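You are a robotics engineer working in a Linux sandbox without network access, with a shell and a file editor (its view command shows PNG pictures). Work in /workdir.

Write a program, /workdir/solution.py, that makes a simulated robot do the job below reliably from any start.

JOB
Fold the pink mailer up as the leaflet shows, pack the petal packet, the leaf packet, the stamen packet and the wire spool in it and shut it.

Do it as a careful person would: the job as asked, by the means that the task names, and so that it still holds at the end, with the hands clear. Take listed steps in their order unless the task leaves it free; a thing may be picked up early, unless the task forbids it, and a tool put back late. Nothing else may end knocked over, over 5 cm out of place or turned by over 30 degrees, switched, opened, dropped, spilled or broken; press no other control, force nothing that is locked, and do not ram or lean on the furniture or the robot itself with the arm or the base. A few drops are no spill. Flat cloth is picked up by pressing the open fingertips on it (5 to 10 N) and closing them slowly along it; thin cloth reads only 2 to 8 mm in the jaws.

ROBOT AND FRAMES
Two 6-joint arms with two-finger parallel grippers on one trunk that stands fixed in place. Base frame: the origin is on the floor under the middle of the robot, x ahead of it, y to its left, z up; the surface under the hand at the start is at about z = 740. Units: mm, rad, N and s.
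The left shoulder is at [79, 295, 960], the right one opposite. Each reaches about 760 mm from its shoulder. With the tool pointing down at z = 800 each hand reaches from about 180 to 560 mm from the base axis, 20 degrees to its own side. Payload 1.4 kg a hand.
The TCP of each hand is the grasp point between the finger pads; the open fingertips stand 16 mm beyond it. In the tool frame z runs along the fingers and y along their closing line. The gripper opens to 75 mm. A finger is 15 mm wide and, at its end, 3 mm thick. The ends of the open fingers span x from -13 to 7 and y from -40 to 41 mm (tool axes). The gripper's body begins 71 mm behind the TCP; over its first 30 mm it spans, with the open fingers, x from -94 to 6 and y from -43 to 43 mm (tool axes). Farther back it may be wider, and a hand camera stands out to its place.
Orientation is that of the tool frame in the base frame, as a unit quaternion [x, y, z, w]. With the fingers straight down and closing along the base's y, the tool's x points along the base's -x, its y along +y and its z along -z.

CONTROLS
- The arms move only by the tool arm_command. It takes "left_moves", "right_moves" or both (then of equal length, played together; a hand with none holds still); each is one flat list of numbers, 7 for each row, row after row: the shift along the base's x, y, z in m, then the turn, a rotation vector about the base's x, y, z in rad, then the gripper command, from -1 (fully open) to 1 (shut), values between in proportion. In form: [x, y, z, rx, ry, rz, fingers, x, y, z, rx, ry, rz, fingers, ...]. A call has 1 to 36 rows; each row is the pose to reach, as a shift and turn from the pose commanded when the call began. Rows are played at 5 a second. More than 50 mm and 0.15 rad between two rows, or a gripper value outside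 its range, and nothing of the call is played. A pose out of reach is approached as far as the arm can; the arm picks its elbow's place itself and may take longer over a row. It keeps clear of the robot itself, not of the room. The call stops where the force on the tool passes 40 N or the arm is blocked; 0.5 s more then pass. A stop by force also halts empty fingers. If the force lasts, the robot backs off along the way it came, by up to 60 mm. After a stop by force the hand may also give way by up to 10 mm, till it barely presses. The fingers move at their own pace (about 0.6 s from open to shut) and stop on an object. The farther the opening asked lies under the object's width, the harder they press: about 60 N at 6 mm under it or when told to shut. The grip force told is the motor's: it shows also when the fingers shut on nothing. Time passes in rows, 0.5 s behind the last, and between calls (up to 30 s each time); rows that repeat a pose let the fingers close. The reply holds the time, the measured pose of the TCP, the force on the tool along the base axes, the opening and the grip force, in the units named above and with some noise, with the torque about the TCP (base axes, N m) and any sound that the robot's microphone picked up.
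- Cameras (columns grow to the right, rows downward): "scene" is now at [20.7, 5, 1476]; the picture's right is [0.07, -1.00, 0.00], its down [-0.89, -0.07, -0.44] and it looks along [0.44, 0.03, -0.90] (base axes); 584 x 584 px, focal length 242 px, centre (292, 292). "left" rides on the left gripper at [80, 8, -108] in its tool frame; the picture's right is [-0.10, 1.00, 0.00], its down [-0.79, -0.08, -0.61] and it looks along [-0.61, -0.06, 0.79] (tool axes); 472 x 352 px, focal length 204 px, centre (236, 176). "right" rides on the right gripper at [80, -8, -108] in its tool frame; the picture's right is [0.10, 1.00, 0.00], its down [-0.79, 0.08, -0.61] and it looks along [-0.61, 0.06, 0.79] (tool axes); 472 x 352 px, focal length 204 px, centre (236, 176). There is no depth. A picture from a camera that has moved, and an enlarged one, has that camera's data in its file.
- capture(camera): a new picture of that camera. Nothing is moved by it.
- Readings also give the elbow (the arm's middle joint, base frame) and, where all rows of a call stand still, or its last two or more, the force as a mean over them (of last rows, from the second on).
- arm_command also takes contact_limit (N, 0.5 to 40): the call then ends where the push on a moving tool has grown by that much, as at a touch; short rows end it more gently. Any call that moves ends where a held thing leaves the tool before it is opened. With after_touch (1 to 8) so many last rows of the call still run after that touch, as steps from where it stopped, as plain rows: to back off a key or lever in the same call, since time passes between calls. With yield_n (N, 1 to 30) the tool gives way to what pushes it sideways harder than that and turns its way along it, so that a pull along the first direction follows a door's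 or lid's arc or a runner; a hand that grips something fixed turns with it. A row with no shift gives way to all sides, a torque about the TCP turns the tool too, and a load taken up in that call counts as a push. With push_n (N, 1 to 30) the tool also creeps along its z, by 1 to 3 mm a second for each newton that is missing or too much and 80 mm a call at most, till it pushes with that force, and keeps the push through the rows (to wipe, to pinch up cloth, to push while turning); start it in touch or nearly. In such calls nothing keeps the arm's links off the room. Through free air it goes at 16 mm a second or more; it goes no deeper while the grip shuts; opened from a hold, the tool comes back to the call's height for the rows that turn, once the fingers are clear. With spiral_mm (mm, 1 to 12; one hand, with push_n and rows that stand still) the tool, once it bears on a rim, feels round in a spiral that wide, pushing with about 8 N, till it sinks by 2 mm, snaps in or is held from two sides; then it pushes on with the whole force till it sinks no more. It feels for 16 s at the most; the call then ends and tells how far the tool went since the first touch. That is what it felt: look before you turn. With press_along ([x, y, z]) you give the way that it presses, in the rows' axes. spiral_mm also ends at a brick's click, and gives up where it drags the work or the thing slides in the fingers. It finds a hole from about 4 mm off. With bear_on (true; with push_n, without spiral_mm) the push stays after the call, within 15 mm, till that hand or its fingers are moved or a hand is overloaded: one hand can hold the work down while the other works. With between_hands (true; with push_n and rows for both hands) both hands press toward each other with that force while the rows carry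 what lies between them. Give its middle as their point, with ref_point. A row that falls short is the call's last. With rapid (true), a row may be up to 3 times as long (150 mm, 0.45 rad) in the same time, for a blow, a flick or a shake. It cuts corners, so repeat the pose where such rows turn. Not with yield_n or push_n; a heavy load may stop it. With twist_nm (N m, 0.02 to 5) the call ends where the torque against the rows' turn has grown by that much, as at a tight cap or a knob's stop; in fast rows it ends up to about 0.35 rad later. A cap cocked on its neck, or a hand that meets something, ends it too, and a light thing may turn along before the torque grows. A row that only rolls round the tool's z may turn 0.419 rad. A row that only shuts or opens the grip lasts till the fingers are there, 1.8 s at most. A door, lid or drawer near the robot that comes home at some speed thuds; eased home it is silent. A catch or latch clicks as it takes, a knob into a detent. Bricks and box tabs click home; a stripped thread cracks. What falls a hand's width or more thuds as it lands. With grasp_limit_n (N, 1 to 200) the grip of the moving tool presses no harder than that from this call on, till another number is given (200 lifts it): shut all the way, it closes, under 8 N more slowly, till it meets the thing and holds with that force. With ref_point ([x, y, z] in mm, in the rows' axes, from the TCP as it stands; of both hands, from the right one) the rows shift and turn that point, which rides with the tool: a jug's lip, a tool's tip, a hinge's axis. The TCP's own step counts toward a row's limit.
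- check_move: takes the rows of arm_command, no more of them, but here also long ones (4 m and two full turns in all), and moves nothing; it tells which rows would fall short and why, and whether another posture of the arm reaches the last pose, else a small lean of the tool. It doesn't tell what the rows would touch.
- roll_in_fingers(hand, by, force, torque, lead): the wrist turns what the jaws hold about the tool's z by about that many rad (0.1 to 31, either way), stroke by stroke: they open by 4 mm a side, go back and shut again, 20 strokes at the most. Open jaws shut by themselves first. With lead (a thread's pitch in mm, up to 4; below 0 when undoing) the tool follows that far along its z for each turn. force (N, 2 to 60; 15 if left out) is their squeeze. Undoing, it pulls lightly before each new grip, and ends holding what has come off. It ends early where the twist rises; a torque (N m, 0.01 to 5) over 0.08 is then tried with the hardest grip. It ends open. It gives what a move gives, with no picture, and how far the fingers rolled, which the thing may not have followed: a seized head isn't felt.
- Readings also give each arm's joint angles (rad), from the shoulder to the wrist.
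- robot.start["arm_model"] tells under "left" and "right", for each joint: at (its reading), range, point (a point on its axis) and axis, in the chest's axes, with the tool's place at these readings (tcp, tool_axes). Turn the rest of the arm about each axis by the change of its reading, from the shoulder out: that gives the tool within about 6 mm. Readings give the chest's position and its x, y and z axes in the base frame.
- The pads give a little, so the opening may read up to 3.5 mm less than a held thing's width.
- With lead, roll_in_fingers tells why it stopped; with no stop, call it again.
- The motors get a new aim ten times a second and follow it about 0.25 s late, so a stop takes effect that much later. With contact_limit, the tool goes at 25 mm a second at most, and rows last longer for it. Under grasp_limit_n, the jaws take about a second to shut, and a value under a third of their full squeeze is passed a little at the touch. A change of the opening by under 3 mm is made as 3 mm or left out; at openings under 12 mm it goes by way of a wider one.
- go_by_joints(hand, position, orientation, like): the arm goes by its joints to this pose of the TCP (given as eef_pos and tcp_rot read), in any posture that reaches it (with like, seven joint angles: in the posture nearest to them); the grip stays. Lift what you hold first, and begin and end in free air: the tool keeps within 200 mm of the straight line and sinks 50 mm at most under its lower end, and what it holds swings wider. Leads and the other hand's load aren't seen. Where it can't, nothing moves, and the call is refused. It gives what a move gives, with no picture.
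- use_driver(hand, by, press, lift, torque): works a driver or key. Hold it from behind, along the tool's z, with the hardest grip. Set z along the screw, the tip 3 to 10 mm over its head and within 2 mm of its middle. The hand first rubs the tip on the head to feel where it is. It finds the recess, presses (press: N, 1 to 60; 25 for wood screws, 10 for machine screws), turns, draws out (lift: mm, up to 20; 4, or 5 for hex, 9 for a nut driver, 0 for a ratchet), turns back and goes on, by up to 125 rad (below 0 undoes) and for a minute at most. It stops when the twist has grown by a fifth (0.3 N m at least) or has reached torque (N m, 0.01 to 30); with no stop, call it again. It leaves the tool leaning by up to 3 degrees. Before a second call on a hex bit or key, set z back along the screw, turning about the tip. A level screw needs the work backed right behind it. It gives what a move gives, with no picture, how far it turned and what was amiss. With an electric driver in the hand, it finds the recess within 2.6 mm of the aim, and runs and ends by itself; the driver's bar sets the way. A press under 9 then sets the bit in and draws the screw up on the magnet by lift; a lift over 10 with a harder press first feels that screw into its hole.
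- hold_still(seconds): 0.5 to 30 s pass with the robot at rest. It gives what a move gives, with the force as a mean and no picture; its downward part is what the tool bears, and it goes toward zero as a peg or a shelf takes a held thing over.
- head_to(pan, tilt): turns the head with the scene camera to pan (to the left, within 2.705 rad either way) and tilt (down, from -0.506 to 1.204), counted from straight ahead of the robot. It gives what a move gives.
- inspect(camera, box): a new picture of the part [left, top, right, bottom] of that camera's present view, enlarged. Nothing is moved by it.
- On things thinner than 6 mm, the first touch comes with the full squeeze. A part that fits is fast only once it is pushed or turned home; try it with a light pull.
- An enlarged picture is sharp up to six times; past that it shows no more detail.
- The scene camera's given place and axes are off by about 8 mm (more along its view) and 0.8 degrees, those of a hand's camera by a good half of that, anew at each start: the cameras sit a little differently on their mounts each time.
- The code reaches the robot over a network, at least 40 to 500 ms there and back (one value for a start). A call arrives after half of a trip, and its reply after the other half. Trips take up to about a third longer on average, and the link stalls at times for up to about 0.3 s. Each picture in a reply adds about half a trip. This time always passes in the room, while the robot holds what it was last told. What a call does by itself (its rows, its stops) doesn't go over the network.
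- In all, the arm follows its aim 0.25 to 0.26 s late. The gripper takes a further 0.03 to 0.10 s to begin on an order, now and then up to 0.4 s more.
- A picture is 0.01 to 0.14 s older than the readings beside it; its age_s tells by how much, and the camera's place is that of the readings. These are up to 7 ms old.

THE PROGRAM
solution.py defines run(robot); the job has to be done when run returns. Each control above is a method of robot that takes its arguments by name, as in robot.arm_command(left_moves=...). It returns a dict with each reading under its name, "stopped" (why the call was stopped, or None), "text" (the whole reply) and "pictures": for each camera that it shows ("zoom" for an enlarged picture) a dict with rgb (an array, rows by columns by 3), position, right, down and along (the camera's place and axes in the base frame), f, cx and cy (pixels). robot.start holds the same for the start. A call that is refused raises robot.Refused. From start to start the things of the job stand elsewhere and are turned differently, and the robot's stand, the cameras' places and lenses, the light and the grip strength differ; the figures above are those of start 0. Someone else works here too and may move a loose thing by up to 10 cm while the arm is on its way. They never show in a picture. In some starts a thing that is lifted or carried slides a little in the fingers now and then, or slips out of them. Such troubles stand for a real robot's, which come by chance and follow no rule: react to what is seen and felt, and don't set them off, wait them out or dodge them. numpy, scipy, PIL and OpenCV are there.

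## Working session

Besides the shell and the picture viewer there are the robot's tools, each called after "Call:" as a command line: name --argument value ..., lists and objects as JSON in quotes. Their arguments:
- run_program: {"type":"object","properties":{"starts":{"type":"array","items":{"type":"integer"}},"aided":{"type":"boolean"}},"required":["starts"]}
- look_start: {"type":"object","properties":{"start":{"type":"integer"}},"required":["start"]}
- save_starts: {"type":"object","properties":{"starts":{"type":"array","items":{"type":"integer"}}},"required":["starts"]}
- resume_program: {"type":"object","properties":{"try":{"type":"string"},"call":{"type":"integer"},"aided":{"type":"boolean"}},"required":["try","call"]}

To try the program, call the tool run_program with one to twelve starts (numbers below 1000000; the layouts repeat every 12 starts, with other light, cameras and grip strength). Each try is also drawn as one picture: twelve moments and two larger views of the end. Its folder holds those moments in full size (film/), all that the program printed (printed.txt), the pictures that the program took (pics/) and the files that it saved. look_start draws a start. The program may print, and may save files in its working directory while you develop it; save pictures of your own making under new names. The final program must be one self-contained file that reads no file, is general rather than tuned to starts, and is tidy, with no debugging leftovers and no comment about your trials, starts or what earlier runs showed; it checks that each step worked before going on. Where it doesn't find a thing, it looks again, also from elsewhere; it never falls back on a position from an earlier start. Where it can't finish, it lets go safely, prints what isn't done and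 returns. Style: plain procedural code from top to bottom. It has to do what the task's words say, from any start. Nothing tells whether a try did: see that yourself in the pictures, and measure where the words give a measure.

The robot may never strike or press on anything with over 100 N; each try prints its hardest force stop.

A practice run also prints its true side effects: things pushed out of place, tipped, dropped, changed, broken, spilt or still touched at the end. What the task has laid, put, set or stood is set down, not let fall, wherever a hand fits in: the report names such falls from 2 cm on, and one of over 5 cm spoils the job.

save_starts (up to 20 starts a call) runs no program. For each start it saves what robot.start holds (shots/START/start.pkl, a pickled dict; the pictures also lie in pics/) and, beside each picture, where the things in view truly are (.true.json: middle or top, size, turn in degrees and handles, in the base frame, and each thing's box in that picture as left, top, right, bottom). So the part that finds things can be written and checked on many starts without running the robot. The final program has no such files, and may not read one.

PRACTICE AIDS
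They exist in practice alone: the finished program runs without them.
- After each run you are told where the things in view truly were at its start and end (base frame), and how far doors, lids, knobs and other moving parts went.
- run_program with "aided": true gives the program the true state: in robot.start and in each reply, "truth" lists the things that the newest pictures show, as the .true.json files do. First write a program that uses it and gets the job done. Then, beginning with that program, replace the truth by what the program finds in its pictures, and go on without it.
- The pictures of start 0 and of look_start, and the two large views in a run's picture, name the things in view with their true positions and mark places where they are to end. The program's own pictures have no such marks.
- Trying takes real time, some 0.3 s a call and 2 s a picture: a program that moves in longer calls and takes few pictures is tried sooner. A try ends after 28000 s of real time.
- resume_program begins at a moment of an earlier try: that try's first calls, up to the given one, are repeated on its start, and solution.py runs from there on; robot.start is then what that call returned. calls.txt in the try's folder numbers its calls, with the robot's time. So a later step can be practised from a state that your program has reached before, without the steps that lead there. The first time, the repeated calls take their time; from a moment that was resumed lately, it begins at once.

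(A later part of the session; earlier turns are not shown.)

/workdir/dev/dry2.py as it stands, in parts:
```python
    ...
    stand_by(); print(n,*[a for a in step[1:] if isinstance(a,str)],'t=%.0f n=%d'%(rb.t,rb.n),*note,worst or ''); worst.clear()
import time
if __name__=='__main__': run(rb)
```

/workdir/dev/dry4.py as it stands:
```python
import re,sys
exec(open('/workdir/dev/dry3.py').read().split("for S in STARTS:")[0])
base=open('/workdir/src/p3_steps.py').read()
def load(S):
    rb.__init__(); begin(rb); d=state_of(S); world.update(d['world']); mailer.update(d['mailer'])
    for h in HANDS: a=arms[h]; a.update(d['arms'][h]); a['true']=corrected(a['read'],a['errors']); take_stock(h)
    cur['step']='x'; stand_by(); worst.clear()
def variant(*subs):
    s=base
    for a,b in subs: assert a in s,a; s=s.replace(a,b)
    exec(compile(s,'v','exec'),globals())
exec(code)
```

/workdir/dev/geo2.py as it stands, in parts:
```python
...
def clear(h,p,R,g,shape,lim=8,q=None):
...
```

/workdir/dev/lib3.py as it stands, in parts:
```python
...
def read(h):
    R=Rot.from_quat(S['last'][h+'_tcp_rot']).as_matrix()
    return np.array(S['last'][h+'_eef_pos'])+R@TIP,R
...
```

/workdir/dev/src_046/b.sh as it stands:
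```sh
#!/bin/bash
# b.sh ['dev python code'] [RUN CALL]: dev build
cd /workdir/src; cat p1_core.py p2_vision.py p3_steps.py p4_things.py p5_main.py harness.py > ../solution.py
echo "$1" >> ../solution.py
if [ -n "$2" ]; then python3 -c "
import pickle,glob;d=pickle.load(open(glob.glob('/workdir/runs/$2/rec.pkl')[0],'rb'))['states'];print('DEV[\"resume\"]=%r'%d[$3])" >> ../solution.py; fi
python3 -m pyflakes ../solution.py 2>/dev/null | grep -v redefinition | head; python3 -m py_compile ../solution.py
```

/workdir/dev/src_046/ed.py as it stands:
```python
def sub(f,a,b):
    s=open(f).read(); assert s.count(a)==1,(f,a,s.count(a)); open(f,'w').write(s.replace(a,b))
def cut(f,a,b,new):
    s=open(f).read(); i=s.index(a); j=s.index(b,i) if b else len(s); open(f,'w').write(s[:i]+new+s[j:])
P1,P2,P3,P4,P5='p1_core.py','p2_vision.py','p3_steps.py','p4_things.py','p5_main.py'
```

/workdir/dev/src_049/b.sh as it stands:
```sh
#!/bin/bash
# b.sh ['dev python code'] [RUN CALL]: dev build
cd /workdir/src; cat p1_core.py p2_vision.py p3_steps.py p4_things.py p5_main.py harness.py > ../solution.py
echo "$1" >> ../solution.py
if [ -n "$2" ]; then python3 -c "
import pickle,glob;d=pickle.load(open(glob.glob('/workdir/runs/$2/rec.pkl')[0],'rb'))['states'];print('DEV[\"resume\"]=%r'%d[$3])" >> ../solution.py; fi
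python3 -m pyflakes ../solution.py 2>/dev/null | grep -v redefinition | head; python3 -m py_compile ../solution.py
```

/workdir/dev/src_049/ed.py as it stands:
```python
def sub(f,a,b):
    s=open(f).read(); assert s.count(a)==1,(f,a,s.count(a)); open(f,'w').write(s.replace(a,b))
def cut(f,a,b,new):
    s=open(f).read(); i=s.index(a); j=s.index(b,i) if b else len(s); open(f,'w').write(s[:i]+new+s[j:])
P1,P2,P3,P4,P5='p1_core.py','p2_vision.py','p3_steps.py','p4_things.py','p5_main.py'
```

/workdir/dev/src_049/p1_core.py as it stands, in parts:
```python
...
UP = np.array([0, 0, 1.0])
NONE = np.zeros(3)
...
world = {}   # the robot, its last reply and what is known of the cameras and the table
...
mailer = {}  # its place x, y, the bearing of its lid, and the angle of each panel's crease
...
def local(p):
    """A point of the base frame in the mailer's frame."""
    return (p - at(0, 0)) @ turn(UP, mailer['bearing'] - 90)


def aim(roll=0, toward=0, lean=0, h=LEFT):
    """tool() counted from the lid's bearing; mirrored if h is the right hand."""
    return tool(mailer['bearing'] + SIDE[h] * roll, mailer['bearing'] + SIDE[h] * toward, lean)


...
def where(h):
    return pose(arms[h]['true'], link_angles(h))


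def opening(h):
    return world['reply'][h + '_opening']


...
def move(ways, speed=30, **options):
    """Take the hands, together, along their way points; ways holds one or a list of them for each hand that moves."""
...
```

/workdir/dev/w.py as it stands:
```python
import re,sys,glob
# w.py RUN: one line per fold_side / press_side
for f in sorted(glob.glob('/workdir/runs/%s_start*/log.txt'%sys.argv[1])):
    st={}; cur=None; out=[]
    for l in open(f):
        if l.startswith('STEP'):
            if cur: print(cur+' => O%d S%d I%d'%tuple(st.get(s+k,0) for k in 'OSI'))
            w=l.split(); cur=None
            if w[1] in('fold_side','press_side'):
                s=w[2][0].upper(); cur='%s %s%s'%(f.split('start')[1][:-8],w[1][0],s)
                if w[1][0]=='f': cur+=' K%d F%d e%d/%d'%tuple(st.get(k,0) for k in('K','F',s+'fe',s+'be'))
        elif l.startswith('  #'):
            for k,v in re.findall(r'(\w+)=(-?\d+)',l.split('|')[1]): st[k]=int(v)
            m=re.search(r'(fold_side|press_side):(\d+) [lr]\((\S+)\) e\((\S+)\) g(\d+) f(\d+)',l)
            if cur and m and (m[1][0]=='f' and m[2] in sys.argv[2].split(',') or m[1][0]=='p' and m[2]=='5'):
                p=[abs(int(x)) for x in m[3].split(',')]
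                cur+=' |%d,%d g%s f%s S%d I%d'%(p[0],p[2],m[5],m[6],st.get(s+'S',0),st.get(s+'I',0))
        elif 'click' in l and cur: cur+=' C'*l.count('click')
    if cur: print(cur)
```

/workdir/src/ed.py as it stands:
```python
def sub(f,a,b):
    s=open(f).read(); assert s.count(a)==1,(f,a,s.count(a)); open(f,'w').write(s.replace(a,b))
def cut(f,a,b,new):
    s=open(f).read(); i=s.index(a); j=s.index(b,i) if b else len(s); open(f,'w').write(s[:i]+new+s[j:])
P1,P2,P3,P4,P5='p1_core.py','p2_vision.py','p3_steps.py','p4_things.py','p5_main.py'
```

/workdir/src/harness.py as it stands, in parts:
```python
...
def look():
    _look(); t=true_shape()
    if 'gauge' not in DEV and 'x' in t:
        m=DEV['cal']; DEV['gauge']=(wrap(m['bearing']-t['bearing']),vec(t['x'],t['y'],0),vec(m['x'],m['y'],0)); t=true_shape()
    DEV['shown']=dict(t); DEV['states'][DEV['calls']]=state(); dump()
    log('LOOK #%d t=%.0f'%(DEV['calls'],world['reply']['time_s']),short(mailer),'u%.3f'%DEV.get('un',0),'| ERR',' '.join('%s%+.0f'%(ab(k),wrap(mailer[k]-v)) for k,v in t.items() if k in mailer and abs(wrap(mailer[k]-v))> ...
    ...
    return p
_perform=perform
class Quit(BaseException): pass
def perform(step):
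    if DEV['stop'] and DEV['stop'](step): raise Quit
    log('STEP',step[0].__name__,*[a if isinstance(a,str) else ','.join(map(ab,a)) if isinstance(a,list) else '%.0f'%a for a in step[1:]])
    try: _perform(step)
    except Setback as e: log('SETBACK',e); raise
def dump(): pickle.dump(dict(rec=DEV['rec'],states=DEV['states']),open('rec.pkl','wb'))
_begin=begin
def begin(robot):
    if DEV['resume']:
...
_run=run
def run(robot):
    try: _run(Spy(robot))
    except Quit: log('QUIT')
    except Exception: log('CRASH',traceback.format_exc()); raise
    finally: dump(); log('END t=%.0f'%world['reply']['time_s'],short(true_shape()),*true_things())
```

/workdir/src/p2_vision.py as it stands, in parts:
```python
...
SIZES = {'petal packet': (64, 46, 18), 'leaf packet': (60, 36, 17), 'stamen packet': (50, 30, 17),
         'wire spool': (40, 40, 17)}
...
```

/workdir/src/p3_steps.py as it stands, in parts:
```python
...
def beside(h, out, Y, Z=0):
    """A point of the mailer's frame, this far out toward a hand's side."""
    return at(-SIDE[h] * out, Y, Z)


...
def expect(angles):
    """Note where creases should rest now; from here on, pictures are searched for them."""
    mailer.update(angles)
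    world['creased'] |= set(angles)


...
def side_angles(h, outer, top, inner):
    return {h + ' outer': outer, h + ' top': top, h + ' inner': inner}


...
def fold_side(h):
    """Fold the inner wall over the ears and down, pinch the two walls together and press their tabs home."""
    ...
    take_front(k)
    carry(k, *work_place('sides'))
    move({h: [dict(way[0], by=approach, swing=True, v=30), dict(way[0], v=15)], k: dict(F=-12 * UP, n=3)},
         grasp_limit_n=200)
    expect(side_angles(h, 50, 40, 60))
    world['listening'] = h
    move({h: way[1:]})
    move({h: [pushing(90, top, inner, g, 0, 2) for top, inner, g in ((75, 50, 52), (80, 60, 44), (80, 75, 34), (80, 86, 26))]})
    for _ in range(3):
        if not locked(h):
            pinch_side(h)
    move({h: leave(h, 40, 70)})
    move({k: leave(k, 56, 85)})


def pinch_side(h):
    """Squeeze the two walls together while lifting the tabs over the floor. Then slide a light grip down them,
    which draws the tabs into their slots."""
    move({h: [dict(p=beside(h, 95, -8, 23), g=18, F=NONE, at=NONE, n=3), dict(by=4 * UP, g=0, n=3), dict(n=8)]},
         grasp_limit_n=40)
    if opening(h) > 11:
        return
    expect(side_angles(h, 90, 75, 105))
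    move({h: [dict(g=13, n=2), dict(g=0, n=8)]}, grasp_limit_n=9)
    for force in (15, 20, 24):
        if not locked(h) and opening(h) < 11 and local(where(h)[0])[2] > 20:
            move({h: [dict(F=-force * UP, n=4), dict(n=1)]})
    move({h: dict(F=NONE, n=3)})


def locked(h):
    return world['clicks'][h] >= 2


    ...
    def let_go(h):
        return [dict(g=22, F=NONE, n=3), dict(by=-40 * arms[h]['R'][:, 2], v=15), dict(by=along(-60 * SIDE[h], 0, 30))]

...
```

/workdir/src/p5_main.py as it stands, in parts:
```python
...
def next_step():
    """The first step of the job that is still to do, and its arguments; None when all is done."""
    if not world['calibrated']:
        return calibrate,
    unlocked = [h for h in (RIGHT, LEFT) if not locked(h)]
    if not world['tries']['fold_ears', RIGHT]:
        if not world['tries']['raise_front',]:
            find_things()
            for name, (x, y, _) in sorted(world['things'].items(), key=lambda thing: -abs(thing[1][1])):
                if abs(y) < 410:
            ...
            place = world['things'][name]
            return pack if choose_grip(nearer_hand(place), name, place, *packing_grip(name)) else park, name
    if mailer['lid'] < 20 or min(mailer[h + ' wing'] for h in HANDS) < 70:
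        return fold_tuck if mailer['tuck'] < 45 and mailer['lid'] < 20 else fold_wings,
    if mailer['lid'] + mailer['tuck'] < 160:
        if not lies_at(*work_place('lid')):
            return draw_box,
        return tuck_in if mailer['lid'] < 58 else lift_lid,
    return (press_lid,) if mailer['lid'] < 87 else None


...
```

```bash
cd /workdir; cat > /tmp/c.txt <<'EOF'
SIDEBOX=dict(front=88,back=88,lid=-3,tuck=0,x=410,y=0,bearing=0)
for h in HANDS: SIDEBOX.update({h+' outer':48,h+' top':0,h+' inner':0,h+' front ear':88,h+' back ear':88,h+' wing':-10})
for forces,L in (('(15, 20, 24)',28),('(15, 20, 24)',25),('(15, 20)',30)):
  variant(('(15, 20, 24)',forces),("dict(p=beside(h, 95, -8, 23), g=18","dict(p=beside(h, 95, -8, 23), R=aim(0, 180, %d, h), g=18"%L),(" and local(where(h)[0])[2] > 20",""))
  for S in (12,17,21):
    for h in HANDS:
      load(S); mailer.update(SIDEBOX); world['clicks'].clear(); fold_side(h)
      print(forces,L,S,h,{k:v for k,v in worst.items() if 'plate' in k or 'j3' in k or 'UNR' in k})
EOF
time python3 dev/dry4.py "$(cat /tmp/c.txt)" 2>&1 | cut -c1-220; grep -h -A22 'STEP fold_side' runs/049_start18/log.txt | cut -c1-170 | head -70
```

```text
(15, 20, 24) 28 12 left {}
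(15, 20, 24) 28 12 right {}
(15, 20, 24) 28 17 left {}
(15, 20, 24) 28 17 right {'pinch_side:11 r plate': 22}
(15, 20, 24) 28 21 left {}
(15, 20, 24) 28 21 right {}
(15, 20, 24) 25 12 left {}
(15, 20, 24) 25 12 right {}
(15, 20, 24) 25 17 left {}
(15, 20, 24) 25 17 right {}
(15, 20, 24) 25 21 left {}
(15, 20, 24) 25 21 right {}
(15, 20) 30 12 left {}
(15, 20) 30 12 right {}
(15, 20) 30 17 left {}
(15, 20) 30 17 right {}
(15, 20) 30 21 left {}
(15, 20) 30 21 right {}
STEP fold_side right
  #266 take_panel:2 l(-37,-54,29) e(1,4,4) g60 f2 | 
  #267 take_panel:3 l(-37,-54,28) e(1,5,3) g2 f4 | F=86 K=84 x=427
  #268 carry:2 l(-35,-52,33) e(1,5,2) g2 f4 | y=-3 tilt=2
  #269 carry:4 l(-35,-54,31) e(2,4,5) g2 f15 | F=88 x=425 y=-1 tilt=0
  #270 fold_side:23 r(205,-20,47) e(-1,-3,-2) g53 f2 l(-35,-57,32) e(3,4,6) g2 f19 | 
  #271 fold_side:27 r(78,-14,62) e(-1,2,0) g53 f4 | RI=12 RS=90 RO=87 Rbe=89
  #272 fold_side:28 r(89,-9,30) e(-2,-1,2) g26 f4 | RI=69 RS=92 RO=89
  #273 fold_side:29 r(93,-10,31) e(-2,-2,-3) g9 f6 | RI=111 RS=70
  #274 fold_side:33 r(91,-5,31) e(-4,3,-0) g11 f16 | RI=107
  #275 fold_side:34 r(94,-49,88) e(-1,-0,-0) g40 f3 | 
  #276 fold_side:35 l(-88,-62,95) e(-0,2,-0) g56 f3 | 
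LOOK #278 t=720 F=87 K=87 lid=-2 Lfe=86 Lbe=90 LW=-3 RO=92 RS=88 RI=105 Rfe=91 Rbe=88 RW=-13 x=427 y=-2 u0.000 | ERR RS+18 
STEP press_side right
  #279 press_side:3 r(91,-21,71) e(-2,-1,1) g16 f2 | 
  #280 press_side:5 r(90,-19,68) e(-3,1,3) g16 f14 | 
  #281 press_side:8 r(90,-19,70) e(-3,1,5) g16 f22 | 
  #282 press_side:8 r(91,-21,69) e(-2,-1,4) g16 f27 | 
  #283 press_side:8 r(91,-21,67) e(-2,-1,2) g16 f29 | 
  #284 press_side:8 r(91,-22,67) e(-2,-2,2) g16 f33 | 
  #285 press_side:9 r(91,-22,115) e(-2,-2,-0) g16 f3 | 
LOOK #287 t=741 F=86 K=87 lid=-2 Lfe=86 Lbe=90 LW=-3 RO=92 RS=88 RI=105 Rfe=91 Rbe=88 RW=-13 x=427 y=-2 u0.000 | ERR RS+18 
STEP right_lid right
--
STEP fold_side right
  #302 take_panel:2 l(-40,-57,27) e(-2,2,1) g60 f4 | 
  #303 take_panel:3 l(-38,-55,26) e(0,3,0) g2 f2 | F=85 x=426
  #304 carry:2 l(-37,-53,32) e(1,5,2) g2 f4 | y=-1 tilt=3
  #305 carry:4 l(-36,-54,29) e(2,4,3) g2 f13 | F=88 tilt=0
  #306 fold_side:23 r(109,-16,52) e(-2,-0,-0) g50 f5 l(-37,-57,30) e(3,4,4) g2 f18 | RS=51
  #307 fold_side:27 r(71,-14,50) e(-2,1,1) g50 f5 | RO=90 Rbe=90
  #308 fold_side:28 r(93,-11,29) e(2,-3,1) g26 f4 | RI=96 RS=75
  #309 fold_side:29 r(92,-11,28) e(-3,-3,-6) g9 f7 | RI=111 RS=69
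  #310 fold_side:33 r(90,-8,23) e(-5,0,-8) g10 f11 | RI=109
  #311 fold_side:34 r(94,-48,87) e(-1,-0,-1) g40 f5 | RI=65 RS=49 RO=52 Rbe=86
  #312 fold_side:35 l(-89,-63,95) e(-1,1,-0) g56 f3 | F=81
LOOK #314 t=832 F=80 K=87 lid=-2 Lfe=87 Lbe=90 LW=-2 RO=56 RS=22 RI=100 Rfe=97 Rbe=88 RW=-14 x=426 u0.000 | ERR Rfe+8 RI+34 RS-27 RO+4 
STEP right_lid right
  #315 take_panel:2 l(-40,-57,27) e(-2,2,1) g60 f4 | 
  #316 take_panel:3 l(-38,-55,28) e(0,4,2) g2 f4 | F=84 x=431
  #317 carry:2 l(-38,-51,33) e(0,6,2) g2 f4 | tilt=3
  #318 carry:4 l(-38,-49,31) e(-1,8,5) g2 f13 | F=87 x=420 b=-20 tilt=0
  #319 take_panel:2 r(109,69,128) e(-1,-1,0) g70 f2 | 
  #320 take_panel:3 r(109,69,126) e(-1,-1,-2) g2 f3 | RW=-14
  #321 right_lid:11 r(107,70,127) e(-0,-1,1) g2 f3 l(-38,-59,30) e(-1,6,5) g2 f16 | K=89 RW=-27 lid=-7
  #322 right_lid:14 r(110,67,125) e(0,-2,-2) g2 f5 l(-37,-58,30) e(0,8,5) g2 f13 | K=87 RW=-12 lid=-3
  #323 right_lid:15 r(170,85,166) e(-0,-1,-2) g50 f5 | lid=-1
--
STEP fold_side right
  #329 take_panel:2 l(-39,-59,26) e(-1,0,1) g60 f4 | 
  #330 take_panel:3 l(-37,-56,27) e(1,2,1) g2 f2 | F=84 x=425 y=2
  #331 carry:2 l(-37,-53,34) e(0,5,3) g2 f3 | y=0 tilt=3
  #332 carry:4 l(-36,-54,29) e(2,3,4) g2 f14 | F=88 tilt=0
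  #333 fold_side:23 r(111,-14,51) e(-1,-0,0) g50 f5 l(-36,-56,31) e(2,5,5) g2 f18 | 
  #334 fold_side:27 r(71,-13,51) e(-3,1,2) g50 f5 | RO=90 Rbe=90
  #335 fold_side:28 r(93,-11,28) e(2,-3,-0) g26 f4 | RI=97 RS=74
  #336 fold_side:29 r(93,-12,26) e(-2,-4,-8) g9 f7 | RI=108 RS=73
  #337 fold_side:33 r(90,-7,32) e(-5,1,1) g9 f18 | 
  #338 fold_side:34 r(94,-49,87) e(-1,-1,-1) g40 f3 | 
  #339 fold_side:35 l(-88,-63,94) e(-1,0,-1) g56 f3 | 
LOOK #341 t=923 F=87 K=85 lid=1 Lfe=86 Lbe=90 RO=92 RS=73 RI=105 Rfe=96 Rbe=87 RW=-12 x=426 y=-1 u0.000 | ERR Rfe+7 
STEP press_side right
  #342 press_side:3 r(90,-22,70) e(-3,-2,-0) g16 f3 | 
  NOTE 343 ['heard: click, click']
  #343 press_side:5 r(89,-20,68) e(-4,-0,3) g16 f14 | RI=99 RS=80 K=87
  #344 press_side:9 r(91,-21,112) e(-2,-1,-3) g16 f3 | 
LOOK #346 t=938 F=90 K=90 lid=-1 Lfe=86 Lbe=90 LW=-3 RO=90 RS=81 RI=99 Rfe=90 Rbe=90 RW=-14 x=426 u0.000 | ERR  
STEP raise_side left
  #347 take_panel:2 r(36,-55,27) e(-2,1,1) g60 f4 | 
  #348 take_panel:3 r(34,-53,28) e(-4,4,2) g2 f4 | F=89 x=429
real	0m19.636s
user	0m19.764s
sys	0m0.066s
```

```bash
cd /workdir/src; python3 - <<'EOF'
from ed import *
sub(P3,"""    move({h: [dict(p=beside(h, 95, -8, 23), g=18, F=NONE, at=NONE, n=3), dict(by=4 * UP, g=0, n=3), dict(n=8)]},
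         grasp_limit_n=40)""","""    move({h: [dict(p=beside(h, 95, -8, 23), R=aim(0, 180, 28, h), g=18, F=NONE, at=NONE, n=3),
              dict(by=4 * UP, g=0, n=3), dict(n=8)]}, grasp_limit_n=40)""")
EOF
cd ..; src/b.sh "DEV['stop']=lambda s: locked(RIGHT) or world['tries']['fold_side',RIGHT]>2" 049_start18 265 049_start17 284; grep -n "LOOK #284" -A1 runs/049_start17/log.txt | cut -c1-200; cat src/b.sh
```

```text
175:LOOK #284 t=633 F=82 K=87 lid=-1 Lfe=88 Lbe=90 LW=-1 RO=48 RS=2 RI=-1 Rfe=93 Rbe=88 RW=-13 x=408 y=-1 b=-1 u0.000 | ERR  
176-STEP fold_side right
#!/bin/bash
# b.sh ['dev python code'] [RUN LOOK]...: dev build
cd /workdir/src; cat p1_core.py p2_vision.py p3_steps.py p4_things.py p5_main.py harness.py > ../solution.py
echo "$1" >> ../solution.py; shift
if [ -n "$1" ]; then python3 - "$@" >> ../solution.py <<'EOP'
import pickle,sys,re
a=sys.argv[1:]; out={}
for run,n in zip(a[::2],a[1::2]):
    t=int(re.search(r'LOOK #%s t=(\d+)'%n,open('/workdir/runs/%s/log.txt'%run).read()).group(1)); assert all(abs(t-u)>4 for u in out)
    out[t]=pickle.load(open('/workdir/runs/%s/rec.pkl'%run,'rb'))['states'][int(n)]
print('DEV["resume"]=%r'%out)
EOP
fi
python3 -m pyflakes ../solution.py 2>/dev/null | grep -v redefinition | head; python3 -m py_compile ../solution.py
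```

Call:
resume_program --try "049_start18" --call 264 --aided true

```text
start 18: the program ran to its end; ended at 763 s after 33 calls; force stops 0; side effects: none; picture: runs/060_start18/film.png
truly, at the start (base frame, mm): pink mailer middle [472.0, -49.0, 741.0], turned -109.0 degrees; petal packet middle [362.0, 204.0, 749.0], turned 80.0 degrees; pink mailer inside top [476.0, -50.0, 743.0], turned -109.0 degrees; leaf packet middle [599.0, 268.0, 748.0], turned -51.0 degrees; stamen packet middle [490.0, -348.0, 748.0], turned 105.0 degrees; wire spool middle [378.0, -328.0, 748.0], turned -147.0 degrees; pink mailer left front ear middle [430.0, 93.0, 741.0], turned to -0.0 degrees (shut 90.0, open 0.0); pink mailer front wall middle [389.0, -20.0, 741.0], turned to 0.0 degrees (shut 90.0, open 0.0); pink mailer right front ear middle [351.0, -134.0, 741.0], turned to -0.0 degrees (shut 90.0, open 0.0); pink mailer right inner wall middle [406.0, -237.0, 741.0], turned to 0.0 degrees (shut 90.0, open 0.0); pink mailer right wall top middle [418.0, -205.0, 741.0], turned to 0.0 degrees (shut 90.0, open 0.0); pink mailer right outer wall middle [429.0, -172.0, 741.0], turned to -0.0 degrees (shut 90.0, open 0.0); pink mailer left outer wall middle [515.0, 74.0, 741.0], turned to -0.0 degrees (shut 90.0, open 0.0); pink mailer left wall top middle [527.0, 106.0, 741.0], turned to 0.0 degrees (shut 90.0, open 0.0); pink mailer right back ear middle [514.0, -191.0, 741.0], turned to 0.0 degrees (shut 90.0, open 0.0); pink mailer left inner wall middle [538.0, 139.0, 741.0], turned to 0.0 degrees (shut 90.0, open 0.0)
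truly, at the end (base frame, mm): pink mailer middle [437.0, -4.0, 741.0], turned -90.0 degrees; petal packet middle [481.0, 444.0, 749.0], turned 1.0 degrees; pink mailer inside top [441.0, -4.0, 743.0], turned -90.0 degrees; leaf packet middle [377.0, 443.0, 748.0], turned 0.0 degrees; stamen packet middle [378.0, -441.0, 748.0], turned 0.0 degrees; wire spool middle [490.0, -438.0, 748.0], turned -117.0 degrees; pink mailer left inner wall middle [437.0, 195.0, 742.0], turned to 0.2 degrees (shut 90.0, open 0.0); pink mailer left wall top middle [437.0, 161.0, 742.0], turned to -0.1 degrees (shut 90.0, open 0.0); pink mailer right lid wing middle [503.0, -114.0, 860.0], turned to -11.0 degrees (shut 90.0, open 0.0); pink mailer right wall top middle [437.0, -99.0, 805.0], turned to 80.4 degrees (shut 90.0, open 0.0); pink mailer left lid wing middle [498.0, 106.0, 860.0], turned to 0.1 degrees (shut 90.0, open 0.0); pink mailer right front ear middle [405.0, -99.0, 773.0], turned to 89.5 degrees (shut 90.0, open 0.0); pink mailer right outer wall middle [437.0, -103.0, 773.0], turned to 89.6 degrees (shut 90.0, open 0.0); pink mailer left outer wall middle [437.0, 126.0, 742.0], turned to 0.3 degrees (shut 90.0, open 0.0); pink mailer left front ear middle [405.0, 93.0, 773.0], turned to 85.1 degrees (shut 90.0, open 0.0); pink mailer right inner wall middle [437.0, -96.0, 775.0], turned to 98.9 degrees (shut 90.0, open 0.0)
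truly, parts that move: pink mailer left front ear turns from 90 (shut) to 0 (open) degrees: -0 at the start, -6.3 to 147.1 on the way, 85.1 at the end; pink mailer front wall turns from 90 (shut) to 0 (open) degrees: 0 at the start, 0 to 138 on the way, 87.8 at the end; pink mailer right front ear turns from 90 (shut) to 0 (open) degrees: -0 at the start, -6.3 to 153.4 on the way, 89.5 at the end; pink mailer right inner wall turns from 90 (shut) to 0 (open) degrees: 0 at the start, 0 to 110.5 on the way, 98.9 at the end; pink mailer right wall top turns from 90 (shut) to 0 (open) degrees: 0 at the start, 0 to 91 on the way, 80.4 at the end; pink mailer right outer wall turns from 90 (shut) to 0 (open) degrees: -0 at the start, -0 to 90.4 on the way, 89.6 at the end; pink mailer left outer wall turns from 90 (shut) to 0 (open) degrees: -0 at the start, -0.2 to 7 on the way, 0.3 at the end; pink mailer left wall top turns from 90 (shut) to 0 (open) degrees: 0 at the start, -0.3 to 0.3 on the way, -0.1 at the end
```

Call:
resume_program --try "049_start17" --call 283 --aided true

```text
start 17: the program ran to its end; ended at 844 s after 82 calls; force stops 0; side effects: none; picture: runs/061_start17/film.png
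truly, at the start (base frame, mm): pink mailer middle [375.0, 28.0, 741.0], turned -63.0 degrees; petal packet middle [414.0, 375.0, 749.0], turned 166.0 degrees; pink mailer inside top [379.0, 30.0, 743.0], turned -63.0 degrees; leaf packet middle [560.0, 277.0, 748.0], turned -22.0 degrees; stamen packet middle [420.0, -349.0, 748.0], turned -17.0 degrees; wire spool middle [609.0, -137.0, 748.0], turned 54.0 degrees; pink mailer left wall top middle [299.0, 174.0, 741.0], turned to 0.0 degrees (shut 90.0, open 0.0); pink mailer left outer wall middle [315.0, 143.0, 741.0], turned to -0.0 degrees (shut 90.0, open 0.0); pink mailer left back ear middle [397.0, 174.0, 741.0], turned to 0.0 degrees (shut 90.0, open 0.0); pink mailer left inner wall middle [284.0, 205.0, 741.0], turned to 0.0 degrees (shut 90.0, open 0.0); pink mailer left front ear middle [243.0, 95.0, 741.0], turned to -0.0 degrees (shut 90.0, open 0.0); pink mailer left lid wing middle [480.0, 206.0, 741.0], turned to 0.0 degrees (shut 90.0, open 0.0); pink mailer back wall middle [453.0, 68.0, 741.0], turned to -0.0 degrees (shut 90.0, open 0.0); pink mailer front wall middle [297.0, -12.0, 741.0], turned to 0.0 degrees (shut 90.0, open 0.0); pink mailer lid middle [530.0, 108.0, 741.0], turned to -0.0 degrees (shut 90.0, open 0.0); pink mailer tuck flap middle [604.0, 146.0, 741.0], turned to -0.0 degrees (shut 90.0, open 0.0)
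truly, at the end (base frame, mm): pink mailer middle [409.0, -12.0, 741.0], turned -89.0 degrees; petal packet middle [352.0, 431.0, 749.0], turned -179.0 degrees; pink mailer inside top [413.0, -12.0, 743.0], turned -89.0 degrees; leaf packet middle [468.0, 436.0, 748.0], turned 3.0 degrees; stamen packet middle [365.0, -451.0, 748.0], turned 0.0 degrees; wire spool middle [474.0, -450.0, 748.0], turned 83.0 degrees; pink mailer left inner wall middle [406.0, 187.0, 742.0], turned to 0.2 degrees (shut 90.0, open 0.0); pink mailer left wall top middle [406.0, 153.0, 742.0], turned to -0.1 degrees (shut 90.0, open 0.0); pink mailer right lid wing middle [476.0, -121.0, 859.0], turned to -11.6 degrees (shut 90.0, open 0.0); pink mailer left lid wing middle [469.0, 99.0, 860.0], turned to 0.2 degrees (shut 90.0, open 0.0); pink mailer right wall top middle [410.0, -107.0, 805.0], turned to 80.6 degrees (shut 90.0, open 0.0); pink mailer left outer wall middle [407.0, 118.0, 742.0], turned to 0.1 degrees (shut 90.0, open 0.0); pink mailer right front ear middle [377.0, -108.0, 773.0], turned to 89.5 degrees (shut 90.0, open 0.0); pink mailer left front ear middle [375.0, 85.0, 773.0], turned to 85.1 degrees (shut 90.0, open 0.0); pink mailer right outer wall middle [410.0, -110.0, 773.0], turned to 89.6 degrees (shut 90.0, open 0.0); pink mailer right inner wall middle [410.0, -103.0, 775.0], turned to 98.7 degrees (shut 90.0, open 0.0)
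truly, parts that move: pink mailer left wall top turns from 90 (shut) to 0 (open) degrees: 0 at the start, -0.3 to 0.4 on the way, -0.1 at the end; pink mailer left outer wall turns from 90 (shut) to 0 (open) degrees: -0 at the start, -0 to 6.9 on the way, 0.1 at the end; pink mailer left back ear turns from 90 (shut) to 0 (open) degrees: 0 at the start, -42.8 to 153.9 on the way, 89 at the end; pink mailer left inner wall turns from 90 (shut) to 0 (open) degrees: 0 at the start, 0 to 0.4 on the way, 0.2 at the end; pink mailer left front ear turns from 90 (shut) to 0 (open) degrees: -0 at the start, -10.8 to 147.4 on the way, 85.1 at the end; pink mailer left lid wing turns from 90 (shut) to 0 (open) degrees: 0 at the start, 0 to 0.3 on the way, 0.2 at the end; pink mailer back wall turns from 90 (shut) to 0 (open) degrees: -0 at the start, -0 to 151.9 on the way, 87.9 at the end; pink mailer front wall turns from 90 (shut) to 0 (open) degrees: 0 at the start, 0 to 140.2 on the way, 87.8 at the end
```

```bash
cd /workdir; for r in 060_start18 061_start17; do grep -E 'STEP|pinch|fold_side:2|NOTE|press_side|LOOK' runs/$r/log.txt | cut -c1-150; echo; done
```

```text
LOOK #5 t=678 F=82 K=88 lid=-3 Lfe=88 Lbe=90 LW=-3 RO=50 RS=-2 Rfe=91 Rbe=88 RW=-16 x=421 y=-1 u0.000 | ERR RW-5 
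STEP fold_side right
  #10 fold_side:23 r(210,-18,50) e(-0,-2,-3) g53.0 f3 l(-36,-56,30) e(4,4,4) g2.3 f17 | 
  #11 fold_side:27 r(72,-11,67) e(-0,4,7) g53.0 f8 | RI=12 RS=82 RO=90 Rbe=89
  #12 fold_side:28 r(89,-8,24) e(-1,0,1) g26.1 f4 | RI=73 RS=91
  #13 pinch_side:3 r(95,-8,25) e(-0,0,-2) g8.6 f5 ff37 | RI=110 RS=70
  #14 pinch_side:8 r(94,-9,24) e(-1,-1,-3) g10.1 f2 ff5 | RI=109
  #15 pinch_side:11 r(93,-5,29) e(-2,3,2) g10.1 f8 ff6 | 
  #16 pinch_side:11 r(93,-5,25) e(-2,3,-2) g10.5 f10 ff6 | 
  #17 pinch_side:11 r(93,-8,16) e(-2,-0,-11) g10.5 f11 ff7 | 
  #18 pinch_side:12 r(95,-17,12) e(-0,-9,-15) g9.4 f3 ff8 | 
  #19 pinch_side:3 r(96,-13,16) e(1,-5,-11) g8.6 f6 ff37 | 
  #20 pinch_side:8 r(95,-14,16) e(0,-6,-11) g9.4 f1 ff10 | RS=72
  #21 pinch_side:12 r(95,-14,16) e(0,-6,-11) g9.4 f1 ff10 | 
  #22 pinch_side:3 r(96,-12,16) e(1,-4,-11) g8.6 f9 ff37 | 
  #23 pinch_side:8 r(95,-12,16) e(0,-4,-11) g9.0 f1 ff28 | RI=107
  #24 pinch_side:12 r(95,-12,16) e(0,-4,-11) g9.0 f0 ff28 | 
LOOK #28 t=748 F=88 K=88 lid=-4 Lfe=88 Lbe=90 LW=-3 RO=91 RS=74 RI=104 Rfe=91 Rbe=88 RW=-16 x=426 y=-5 u0.000 | ERR RW-5 
STEP press_side right
  #29 press_side:3 r(90,-20,72) e(-3,-0,2) g16.0 f2 | 
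  NOTE 30 ['heard: click, click']
  #30 press_side:5 r(89,-21,67) e(-4,-1,2) g15.6 f15 | RI=99 RS=80 K=87
  #31 press_side:9 r(93,-22,112) e(-0,-2,-3) g16.0 f1 | 
LOOK #33 t=763 F=90 K=90 lid=-2 Lfe=87 Lbe=90 LW=-4 RO=90 RS=81 RI=99 Rfe=90 Rbe=90 RW=-15 x=426 y=-5 u0.000 | ERR  

LOOK #5 t=635 F=82 K=87 lid=-1 Lfe=88 Lbe=90 RO=47 RS=2 RI=-1 Rfe=93 Rbe=88 RW=-13 x=408 y=-1 b=-1 u0.000 | ERR  
STEP fold_side right
  #10 fold_side:23 r(211,-19,51) e(-1,-3,-2) g52.6 f3 l(-36,-56,30) e(1,6,5) g2.0 f21 | 
  #11 fold_side:27 r(75,-15,60) e(1,0,0) g52.6 f4 | RI=12 RS=91 RO=86 Rbe=89
  #12 fold_side:28 r(88,-10,23) e(-2,-2,0) g26.1 f6 | RI=64 RS=97 RO=89 Rfe=89
  #13 pinch_side:3 r(95,-7,26) e(-0,1,-1) g8.6 f7 ff41 | RI=110 RS=70 x=415 b=2
  #14 pinch_side:8 r(94,-8,28) e(-1,0,1) g8.6 f2 ff30 | 
  #15 pinch_side:11 r(90,-6,30) e(-5,2,3) g8.6 f7 ff31 | 
  #16 pinch_side:11 r(88,-5,30) e(-7,3,3) g8.6 f14 ff30 | 
  #17 pinch_side:11 r(87,-6,30) e(-8,2,3) g8.6 f17 ff30 | 
  #18 pinch_side:12 r(94,-9,27) e(-1,-1,-0) g8.6 f1 ff30 | 
  #19 pinch_side:3 r(94,-8,26) e(-1,0,-1) g8.6 f7 ff37 | 
  #20 pinch_side:8 r(95,-7,28) e(-0,1,1) g8.6 f0 ff31 | 
  #21 pinch_side:11 r(89,-5,30) e(-6,3,3) g8.6 f8 ff30 | 
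  #22 pinch_side:11 r(88,-4,30) e(-7,4,3) g8.6 f12 ff31 | 
  #23 pinch_side:11 r(88,-5,30) e(-7,3,3) g8.6 f16 ff31 | 
  #24 pinch_side:12 r(94,-8,28) e(-1,0,1) g8.6 f2 ff31 | 
  #25 pinch_side:3 r(95,-6,26) e(-0,2,-1) g8.6 f7 ff38 | 
  #26 pinch_side:8 r(95,-7,27) e(0,1,0) g8.6 f2 ff30 | 
  #27 pinch_side:11 r(90,-5,30) e(-5,3,3) g8.6 f8 ff30 | 
  #28 pinch_side:11 r(88,-4,30) e(-7,4,3) g8.6 f14 ff30 | 
  #29 pinch_side:11 r(89,-5,29) e(-6,3,2) g8.6 f17 ff30 | 
  #30 pinch_side:12 r(95,-8,27) e(0,0,-0) g8.6 f2 ff30 | 
LOOK #34 t=711 F=82 K=86 lid=1 Lfe=88 Lbe=90 RO=58 RS=12 RI=106 Rfe=93 Rbe=88 RW=-12 x=415 y=-2 u0.001 | ERR RI+42 RS-40 RO+6 Rfe+4 
STEP right_lid right
LOOK #48 t=756 F=83 K=88 lid=-2 Lfe=88 Lbe=90 RO=58 RS=11 RI=106 Rfe=94 Rbe=88 RW=-14 x=408 y=-2 b=-1 u0.001 | ERR RI+41 RS-40 RO+7 Rfe+5 
STEP fold_side right
  #53 fold_side:23 r(114,-14,51) e(1,-1,-0) g52.6 f4 l(-36,-55,30) e(1,4,5) g2.0 f20 | 
  #54 fold_side:27 r(72,-10,51) e(-3,3,2) g52.6 f5 | RO=90 F=88 Rbe=90
  #55 fold_side:28 r(93,-12,21) e(4,-4,-2) g26.1 f5 | RI=96 RS=75
  #56 pinch_side:3 r(95,-8,24) e(-0,0,-3) g8.6 f6 ff42 | RI=108 RS=72
  #57 pinch_side:8 r(95,-8,27) e(-0,-0,-0) g9.0 f1 ff30 | 
  #58 pinch_side:11 r(90,-6,29) e(-5,2,2) g9.0 f7 ff29 | 
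  #59 pinch_side:11 r(88,-5,29) e(-7,3,2) g9.0 f12 ff29 | 
  #60 pinch_side:11 r(87,-6,29) e(-8,2,2) g9.0 f16 ff29 | 
  #61 pinch_side:12 r(95,-9,26) e(-0,-1,-1) g9.0 f1 ff29 | 
  #62 pinch_side:3 r(95,-9,24) e(0,-1,-3) g8.6 f7 ff39 | 
  #63 pinch_side:8 r(94,-9,27) e(-1,-1,0) g9.0 f1 ff32 | RI=106 RS=74
  #64 pinch_side:11 r(90,-6,30) e(-5,2,3) g9.0 f7 ff32 | 
  #65 pinch_side:11 r(88,-6,29) e(-7,2,2) g9.0 f13 ff32 | 
  #66 pinch_side:11 r(88,-5,30) e(-7,3,3) g9.0 f16 ff33 | 
  #67 pinch_side:12 r(95,-8,27) e(0,-0,-0) g9.0 f1 ff32 | 
  #68 pinch_side:3 r(95,-9,24) e(-0,-1,-3) g8.6 f6 ff40 | 
  #69 pinch_side:8 r(95,-8,27) e(0,0,-0) g9.0 f0 ff33 | x=412
  #70 pinch_side:11 r(91,-6,29) e(-4,2,2) g9.0 f7 ff33 | 
  #71 pinch_side:11 r(89,-5,30) e(-6,3,3) g9.0 f12 ff33 | 
  #72 pinch_side:11 r(88,-5,30) e(-7,3,3) g9.0 f16 ff33 | 
  #73 pinch_side:12 r(95,-9,27) e(-0,-1,-0) g9.0 f1 ff33 | 
LOOK #77 t=830 F=86 K=88 lid=-2 Lfe=86 Lbe=90 LW=-4 RO=92 RS=72 RI=105 Rfe=94 Rbe=88 RW=-12 x=412 y=-3 u0.001 | ERR Rfe+5 
STEP press_side right
  #78 press_side:3 r(91,-21,71) e(-2,-1,1) g16.0 f2 | 
  NOTE 79 ['heard: click, click']
  #79 press_side:5 r(91,-21,66) e(-2,-1,1) g16.0 f12 | RI=99 RS=81 K=87
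  #80 press_side:9 r(92,-21,114) e(-1,-1,-1) g16.0 f3 | 
LOOK #82 t=844 F=90 K=90 lid=-2 Lfe=87 Lbe=90 LW=-2 RO=90 RS=81 RI=99 Rfe=90 Rbe=90 RW=-18 x=409 y=-2 b=-1 u0.000 | ERR RW-6 x-3 
```

```bash
cd /workdir; python3 dev/w.py 049 28,29,33 | cut -c1-170
```

```text
12 fR K86 F82 e90/87 |88,30 g26 f5 S96 I66 |93,32 g9 f6 S73 I107 |90,35 g9 f22 S75 I107 => O89 S75 I104
12 pR C C |90,68 g16 f14 S81 I99 => O89 S81 I99
12 fL K88 F88 e86/90 |90,32 g26 f5 S99 I60 |95,34 g9 f5 S69 I111 C C |91,33 g10 f16 S80 I100 => O90 S80 I100
13 fR K87 F82 e90/87 |89,31 g26 f5 S97 I65 |93,32 g9 f7 S73 I107 |90,37 g9 f23 S75 I105 => O89 S75 I105
13 pR C C |90,69 g16 f14 S80 I99 => O89 S80 I99
13 fL K88 F88 e88/87 |91,34 g26 f6 S99 I60 |91,35 g15 f5 S78 I90 => O51 S51 I47
13 fL K88 F88 e88/87 |93,28 g26 f4 S83 I84 |95,29 g9 f7 S70 I110 |91,35 g9 f21 S75 I105 => O90 S75 I105
13 pL C C |90,67 g16 f13 S81 I99 => O90 S81 I99
14 fR K86 F81 e84/91 |88,30 g26 f5 S94 I68 |93,31 g9 f7 S69 I111 C C |91,29 g10 f14 S80 I100 => O90 S80 I100
14 fL K88 F88 e90/84 |89,30 g26 f4 S98 I60 |95,33 g9 f5 S69 I111 C C |89,21 g10 f9 S82 I98 => O90 S82 I98
15 fR K87 F81 e87/87 |87,31 g26 f5 S96 I65 |92,34 g9 f5 S70 I110 |88,36 g9 f22 S70 I110 => O51 S52 I64
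15 fR K87 F81 e87/87 |93,28 g26 f5 S75 I97 |92,28 g9 f6 S69 I111 C C |87,30 g10 f15 S80 I100 => O90 S80 I100
15 fL K88 F88 e89/87 |88,35 g26 f5 S98 I57 |93,35 g9 f6 S69 I111 |86,32 g11 f13 S69 I107 => O89 S69 I107
15 pL |90,66 g16 f14 S69 I107 => O89 S69 I107
15 fL K88 F88 e89/89 |95,26 g26 f5 S74 I97 |94,27 g9 f6 S69 I111 C C |88,29 g10 f14 S80 I100 => O89 S80 I100
16 fR K86 F81 e86/85 |90,33 g26 f5 S94 I68 |93,33 g9 f6 S70 I111 |91,38 g9 f20 S72 I108 => O89 S72 I106
16 pR C C |91,67 g16 f14 S81 I98 => O89 S81 I98
16 fL K88 F88 e87/88 |89,35 g26 f5 S98 I57 |91,35 g16 f5 S82 I84 => O51 S51 I45
16 fL K88 F88 e87/88 |93,32 g26 f4 S86 I79 |96,32 g9 f5 S72 I108 |91,35 g9 f23 S78 I102 => O90 S78 I102
16 pL C C |93,65 g16 f12 S80 I99 => O90 S80 I99
17 fR K87 F82 e92/86 |91,30 g26 f5 S98 I64 |94,33 g9 f6 S69 I111 |87,32 g11 f15 S69 I106 => O89 S69 I106
17 pR |90,67 g16 f15 S69 I106 => O89 S69 I106
17 fR K88 F82 e89/86 |95,27 g26 f3 S75 I96 |95,27 g9 f5 S70 I110 |90,35 g9 f23 S70 I110 => O52 S50 I64
17 fR K87 F82 e89/86 |95,25 g26 f5 S75 I97 |95,26 g9 f5 S71 I109 |89,34 g9 f20 S71 I109 => O52 S50 I65
17 fR K88 F82 e89/86 |95,27 g26 f4 S74 I97 |95,27 g9 f6 S68 I112 |89,31 g9 f20 S73 I107 => O90 S73 I107
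17 pR C C |90,66 g16 f15 S80 I99 => O90 S80 I99
17 fL K87 F88 e86/89 |90,35 g26 f4 S99 I61 |94,35 g9 f5 S69 I111 C C |92,36 g10 f17 S81 I100 => O88 S81 I100
18 fR K87 F81 e89/86 |89,30 g26 f4 S92 I69 |93,31 g9 f6 S70 I111 |91,31 g11 f16 S70 I107 => O89 S70 I107
18 pR |90,68 g16 f14 S70 I107 => O89 S70 I107
18 fR K87 F81 e89/86 |93,29 g26 f4 S75 I96 |92,28 g9 f7 S69 I111 |90,23 g10 f11 S69 I109 => O52 S49 I65
18 fR K85 F81 e89/86 |93,28 g26 f4 S74 I97 |93,26 g9 f7 S73 I108 |90,32 g9 f18 S73 I108 => O90 S73 I108
18 pR C C |89,68 g16 f14 S80 I99 => O90 S80 I99
18 fL K87 F89 e85/88 |89,35 g26 f5 S99 I56 |91,35 g16 f5 S83 I83 => O51 S52 I44
18 fL K87 F89 e86/88 |92,31 g26 f4 S88 I76 |95,32 g9 f7 S69 I111 |90,29 g12 f14 S69 I105 => O52 S52 I61
18 fL K87 F89 e86/88 |95,29 g26 f4 S77 I92 |95,28 g9 f6 S69 I111 |91,25 g10 f12 S69 I109 => O90 S69 I109
18 pL |92,66 g16 f15 S69 I109 => O90 S69 I109
18 pL |92,66 g16 f16 S69 I109 => O90 S69 I109
18 pL |92,66 g16 f16 S69 I109 => O90 S69 I109
18 fL K87 F89 e90/88 |97,27 g26 f4 S69 I109 |94,26 g9 f2 S76 I104 C C |90,33 g10 f17 S80 I100 => O90 S80 I100
19 fR K84 F81 e87/87 |89,31 g26 f5 S87 I74 |94,31 g9 f7 S72 I108 |87,35 g9 f19 S72 I108 => O51 S48 I64
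19 fR K86 F81 e87/87 |94,27 g26 f4 S74 I98 |94,26 g9 f5 S72 I108 |88,34 g9 f21 S72 I108 => O90 S72 I106
19 pR C C |90,67 g16 f15 S80 I99 => O90 S80 I99
19 fL K88 F88 e89/87 |88,35 g26 f6 S98 I60 |90,35 g12 f3 S70 I103 |85,34 g14 f14 S74 I98 => O51 S52 I56
19 fL K88 F88 e89/87 |94,27 g27 f4 S78 I92 |95,28 g9 f6 S75 I105 |90,34 g9 f22 S78 I102 => O90 S78 I102
19 pL C C |91,66 g16 f13 S80 I99 => O90 S80 I99
20 fR K87 F82 e90/88 |89,32 g26 f5 S95 I67 |93,32 g9 f7 S70 I110 |90,28 g12 f13 S70 I106 => O89 S70 I106
20 pR |92,70 g16 f17 S70 I106 => O89 S70 I106
20 fR K86 F82 e90/87 |93,27 g27 f5 S76 I95 |93,26 g9 f5 S69 I111 |91,32 g9 f20 S72 I108 => O90 S72 I106
20 pR C C |91,69 g16 f16 S80 I99 => O90 S80 I99
20 fL K88 F88 e90/89 |87,36 g26 f5 S98 I57 |90,35 g12 f4 S71 I101 |87,36 g14 f15 S76 I95 => O51 S52 I54
20 fL K88 F88 e90/90 |93,28 g26 f4 S79 I90 |93,28 g9 f6 S69 I111 |88,27 g11 f12 S69 I108 => O90 S69 I108
20 pL |90,67 g16 f15 S69 I108 => O90 S69 I108
20 pL |90,68 g16 f15 S69 I108 => O90 S69 I108
20 fL K88 F88 e90/90 |98,25 g26 f3 S69 I108 |94,24 g9 f5 S77 I104 |90,37 g9 f21 S78 I102 => O90 S78 I102
20 pL C C |90,66 g16 f14 S80 I99 => O90 S80 I99
21 fR K87 F82 e90/87 |89,32 g26 f5 S97 I64 |93,34 g9 f6 S72 I109 |91,38 g9 f21 S72 I109 => O89 S74 I106
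21 pR C C |90,68 g16 f14 S80 I99 => O89 S80 I99
21 fL K88 F89 e86/88 |90,31 g26 f4 S98 I62 |94,32 g8 f6 S69 I111 C C |93,30 g10 f14 S82 I98 => O88 S82 I98
22 fR K86 F81 e91/90 |90,30 g27 f6 S98 I63 |95,30 g8 f7 S69 I111 |92,26 g11 f11 S69 I109 => O90 S69 I109
22 pR |92,71 g16 f16 S69 I109 => O90 S69 I109
22 fR K86 F81 e89/90 |94,27 g26 f4 S75 I96 |94,26 g8 f4 S72 I109 |91,31 g9 f18 S72 I109 => O90 S74 I106
22 pR C C |91,70 g16 f16 S80 I99 => O90 S80 I99
22 fL K88 F90 e87/88 |87,35 g26 f5 S98 I55 |91,34 g15 f3 S81 I86 => O51 S51 I46
22 fL K88 F90 e87/89 |92,30 g26 f4 S85 I82 |94,30 g8 f8 S70 I110 |91,36 g9 f23 S78 I103 => O90 S78 I103
22 pL C C |90,65 g16 f13 S80 I99 => O90 S80 I99
23 fR K85 F82 e89/87 |88,32 g27 f6 S93 I69 |92,33 g9 f6 S70 I110 C C |87,34 g10 f17 S81 I100 => O90 S81 I100
23 fL K88 F90 e89/87 |89,33 g26 f5 S98 I61 |94,34 g9 f6 S69 I111 C C |89,33 g10 f15 S81 I99 => O89 S81 I99
```

```bash
cd /workdir/src; python3 - <<'EOF'
from ed import *
cut(P3,"def pinch_side(h):","def locked(h):",'''def pinch_side(h, grip):
    """Squeeze the two walls together while lifting the tabs over the floor. Then slide a light grip down them,
    which draws the tabs into their slots."""
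    move({h: [dict(by=4 * UP, g=0, n=3), dict(n=8)]}, grasp_limit_n=40)
    if opening(h) < 11:
        expect(side_angles(h, 90, 75, 105))
        move({h: dict(g=14, n=3)})
        move({h: dict(g=0, n=8)}, grasp_limit_n=grip)
    for force in (15, 20, 24):
        if not locked(h) and opening(h) < 11 and local(where(h)[0])[2] > 20:
            move({h: [dict(F=-force * UP, n=4), dict(n=1)]})
    move({h: [dict(F=NONE, n=3), dict(g=18, n=2)]})


''')
sub(P3,"""    for _ in range(3):
        if not locked(h):
            pinch_side(h)
""","""    for grip in (10, 13, 9):
        if not locked(h):
            move({h: dict(p=beside(h, 95, -8, 23), R=aim(0, 180, 28, h), g=18, F=NONE, at=NONE, n=3)})
            pinch_side(h, grip)
""")
s=open(P5).read()
i=s.index("def run(robot):")
s=s[:i]+'''def report_undone():
    missing = [name for name in SIZES if name not in world['packed']]
    if not all(map(locked, HANDS)):
        print('Not done: the walls are not all folded and locked.')
    if missing:
        print('Not done: still to be packed are the', ', the '.join(missing) + '.')
    print('Not done: the mailer is not shut.')


def run(robot):
    begin(robot)
    setbacks = 0
    while setbacks < 12:
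        try:
            if world['calibrated']:
                look()
            step, *arguments = next_step()
            if step is None:
                print('The mailer is folded, packed and shut.')
                return
            task = world['task'] = step.__name__, *arguments[:1]
            world['tries'][task] += 1
            if world['tries'][task] > (12 if task[0] == 'slide_blank' else 7):
                break
            world['listening'] = None
            step(*arguments)
        except (Setback, robot.Refused) as setback:
            print('Setback:', setback)
            setbacks += 1
            let_go()
    report_undone()
'''
s=s.replace("    return (press_lid,) if mailer['lid'] < 87 else None","    return press_lid if mailer['lid'] < 87 else None,")
s=s.replace("is still to do, and its arguments; None when all is done.","is still to do, or None, and its arguments.")
open(P5,'w').write(s)
h=open('harness.py').read()
h=h.replace('''_perform=perform
class Quit(BaseException): pass
def perform(step):''','''class Quit(BaseException): pass
_next=next_step
def next_step():
    step=_next()
    if step[0] is None: return step
    def f(*a): perform(step)
    f.__name__=step[0].__name__
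    return (f,*step[1:])
def perform(step):''').replace("try: _perform(step)","try: step[0](*step[1:])")
open('harness.py','w').write(h)
d=open('../dev/dry2.py').read()
d=d.replace("import time\n","""import time
_next=next_step
def next_step():
    step=_next()
    if step[0] is None: return step
    def f(*a): perform(step)
    f.__name__=step[0].__name__
    return (f,*step[1:])
def side_view(): return 0
def fit_shape(v,s,c): return s
""")
open('../dev/dry2.py','w').write(d)
EOF
cd ..; sed -n '/^def fold_side/,/^def locked/p' src/p3_steps.py | tail -32; time python3 dev/dry2.py 3 2>&1 | cut -c1-200
```

```text
        approach = -60 * way[0]['R'][:, 2]
    take_front(k)
    carry(k, *work_place('sides'))
    move({h: [dict(way[0], by=approach, swing=True, v=30), dict(way[0], v=15)], k: dict(F=-12 * UP, n=3)},
         grasp_limit_n=200)
    expect(side_angles(h, 50, 40, 60))
    world['listening'] = h
    move({h: way[1:]})
    move({h: [pushing(90, top, inner, g, 0, 2) for top, inner, g in ((75, 50, 52), (80, 60, 44), (80, 75, 34), (80, 86, 26))]})
    for grip in (10, 13, 9):
        if not locked(h):
            move({h: dict(p=beside(h, 95, -8, 23), R=aim(0, 180, 28, h), g=18, F=NONE, at=NONE, n=3)})
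            pinch_side(h, grip)
    move({h: leave(h, 40, 70)})
    move({k: leave(k, 56, 85)})


def pinch_side(h, grip):
    """Squeeze the two walls together while lifting the tabs over the floor. Then slide a light grip down them,
    which draws the tabs into their slots."""
    move({h: [dict(by=4 * UP, g=0, n=3), dict(n=8)]}, grasp_limit_n=40)
    if opening(h) < 11:
        expect(side_angles(h, 90, 75, 105))
        move({h: dict(g=14, n=3)})
        move({h: dict(g=0, n=8)}, grasp_limit_n=grip)
    for force in (15, 20, 24):
        if not locked(h) and opening(h) < 11 and local(where(h)[0])[2] > 20:
            move({h: [dict(F=-force * UP, n=4), dict(n=1)]})
    move({h: [dict(F=NONE, n=3), dict(g=18, n=2)]})


def locked(h):
calibrate t=4 n=2 
park petal packet t=22 n=10 [46  0 15] [400. 440.   0.] 
park leaf packet t=44 n=18 [36  0 15] [505. 440.  -0.] 
park wire spool t=63 n=26 [  40. -167.   15.] [ 400. -440.  197.] 
park stamen packet t=84 n=34 [30  0 30] [ 505. -440.    0.] 
slide_blank t=100 n=39 
slide_blank t=116 n=44 
slide_blank t=131 n=49 
slide_blank t=145 n=54 
raise_front t=179 n=65 
fold_front t=212 n=72 
raise_back t=261 n=85 
fold_back t=306 n=94 
fold_ears right t=380 n=112 {'l UNREACH take_panel:2': (8, 0, 0)}
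fold_ears left t=453 n=130 
right_lid right t=493 n=144 
raise_side right t=531 n=156 
fold_side right t=611 n=191 
press_side right t=625 n=196 
raise_side left t=662 n=208 
fold_side left t=743 n=243 
press_side left t=756 n=248 
pack petal packet t=781 n=256 
pack leaf packet t=807 n=265 
pack stamen packet t=833 n=274 
pack wire spool t=857 n=282 
fold_tuck t=905 n=296 
fold_wings t=951 n=308 
tuck_in t=986 n=318 
The mailer is folded, packed and shut.
real	0m6.059s
user	0m6.114s
sys	0m0.072s
```

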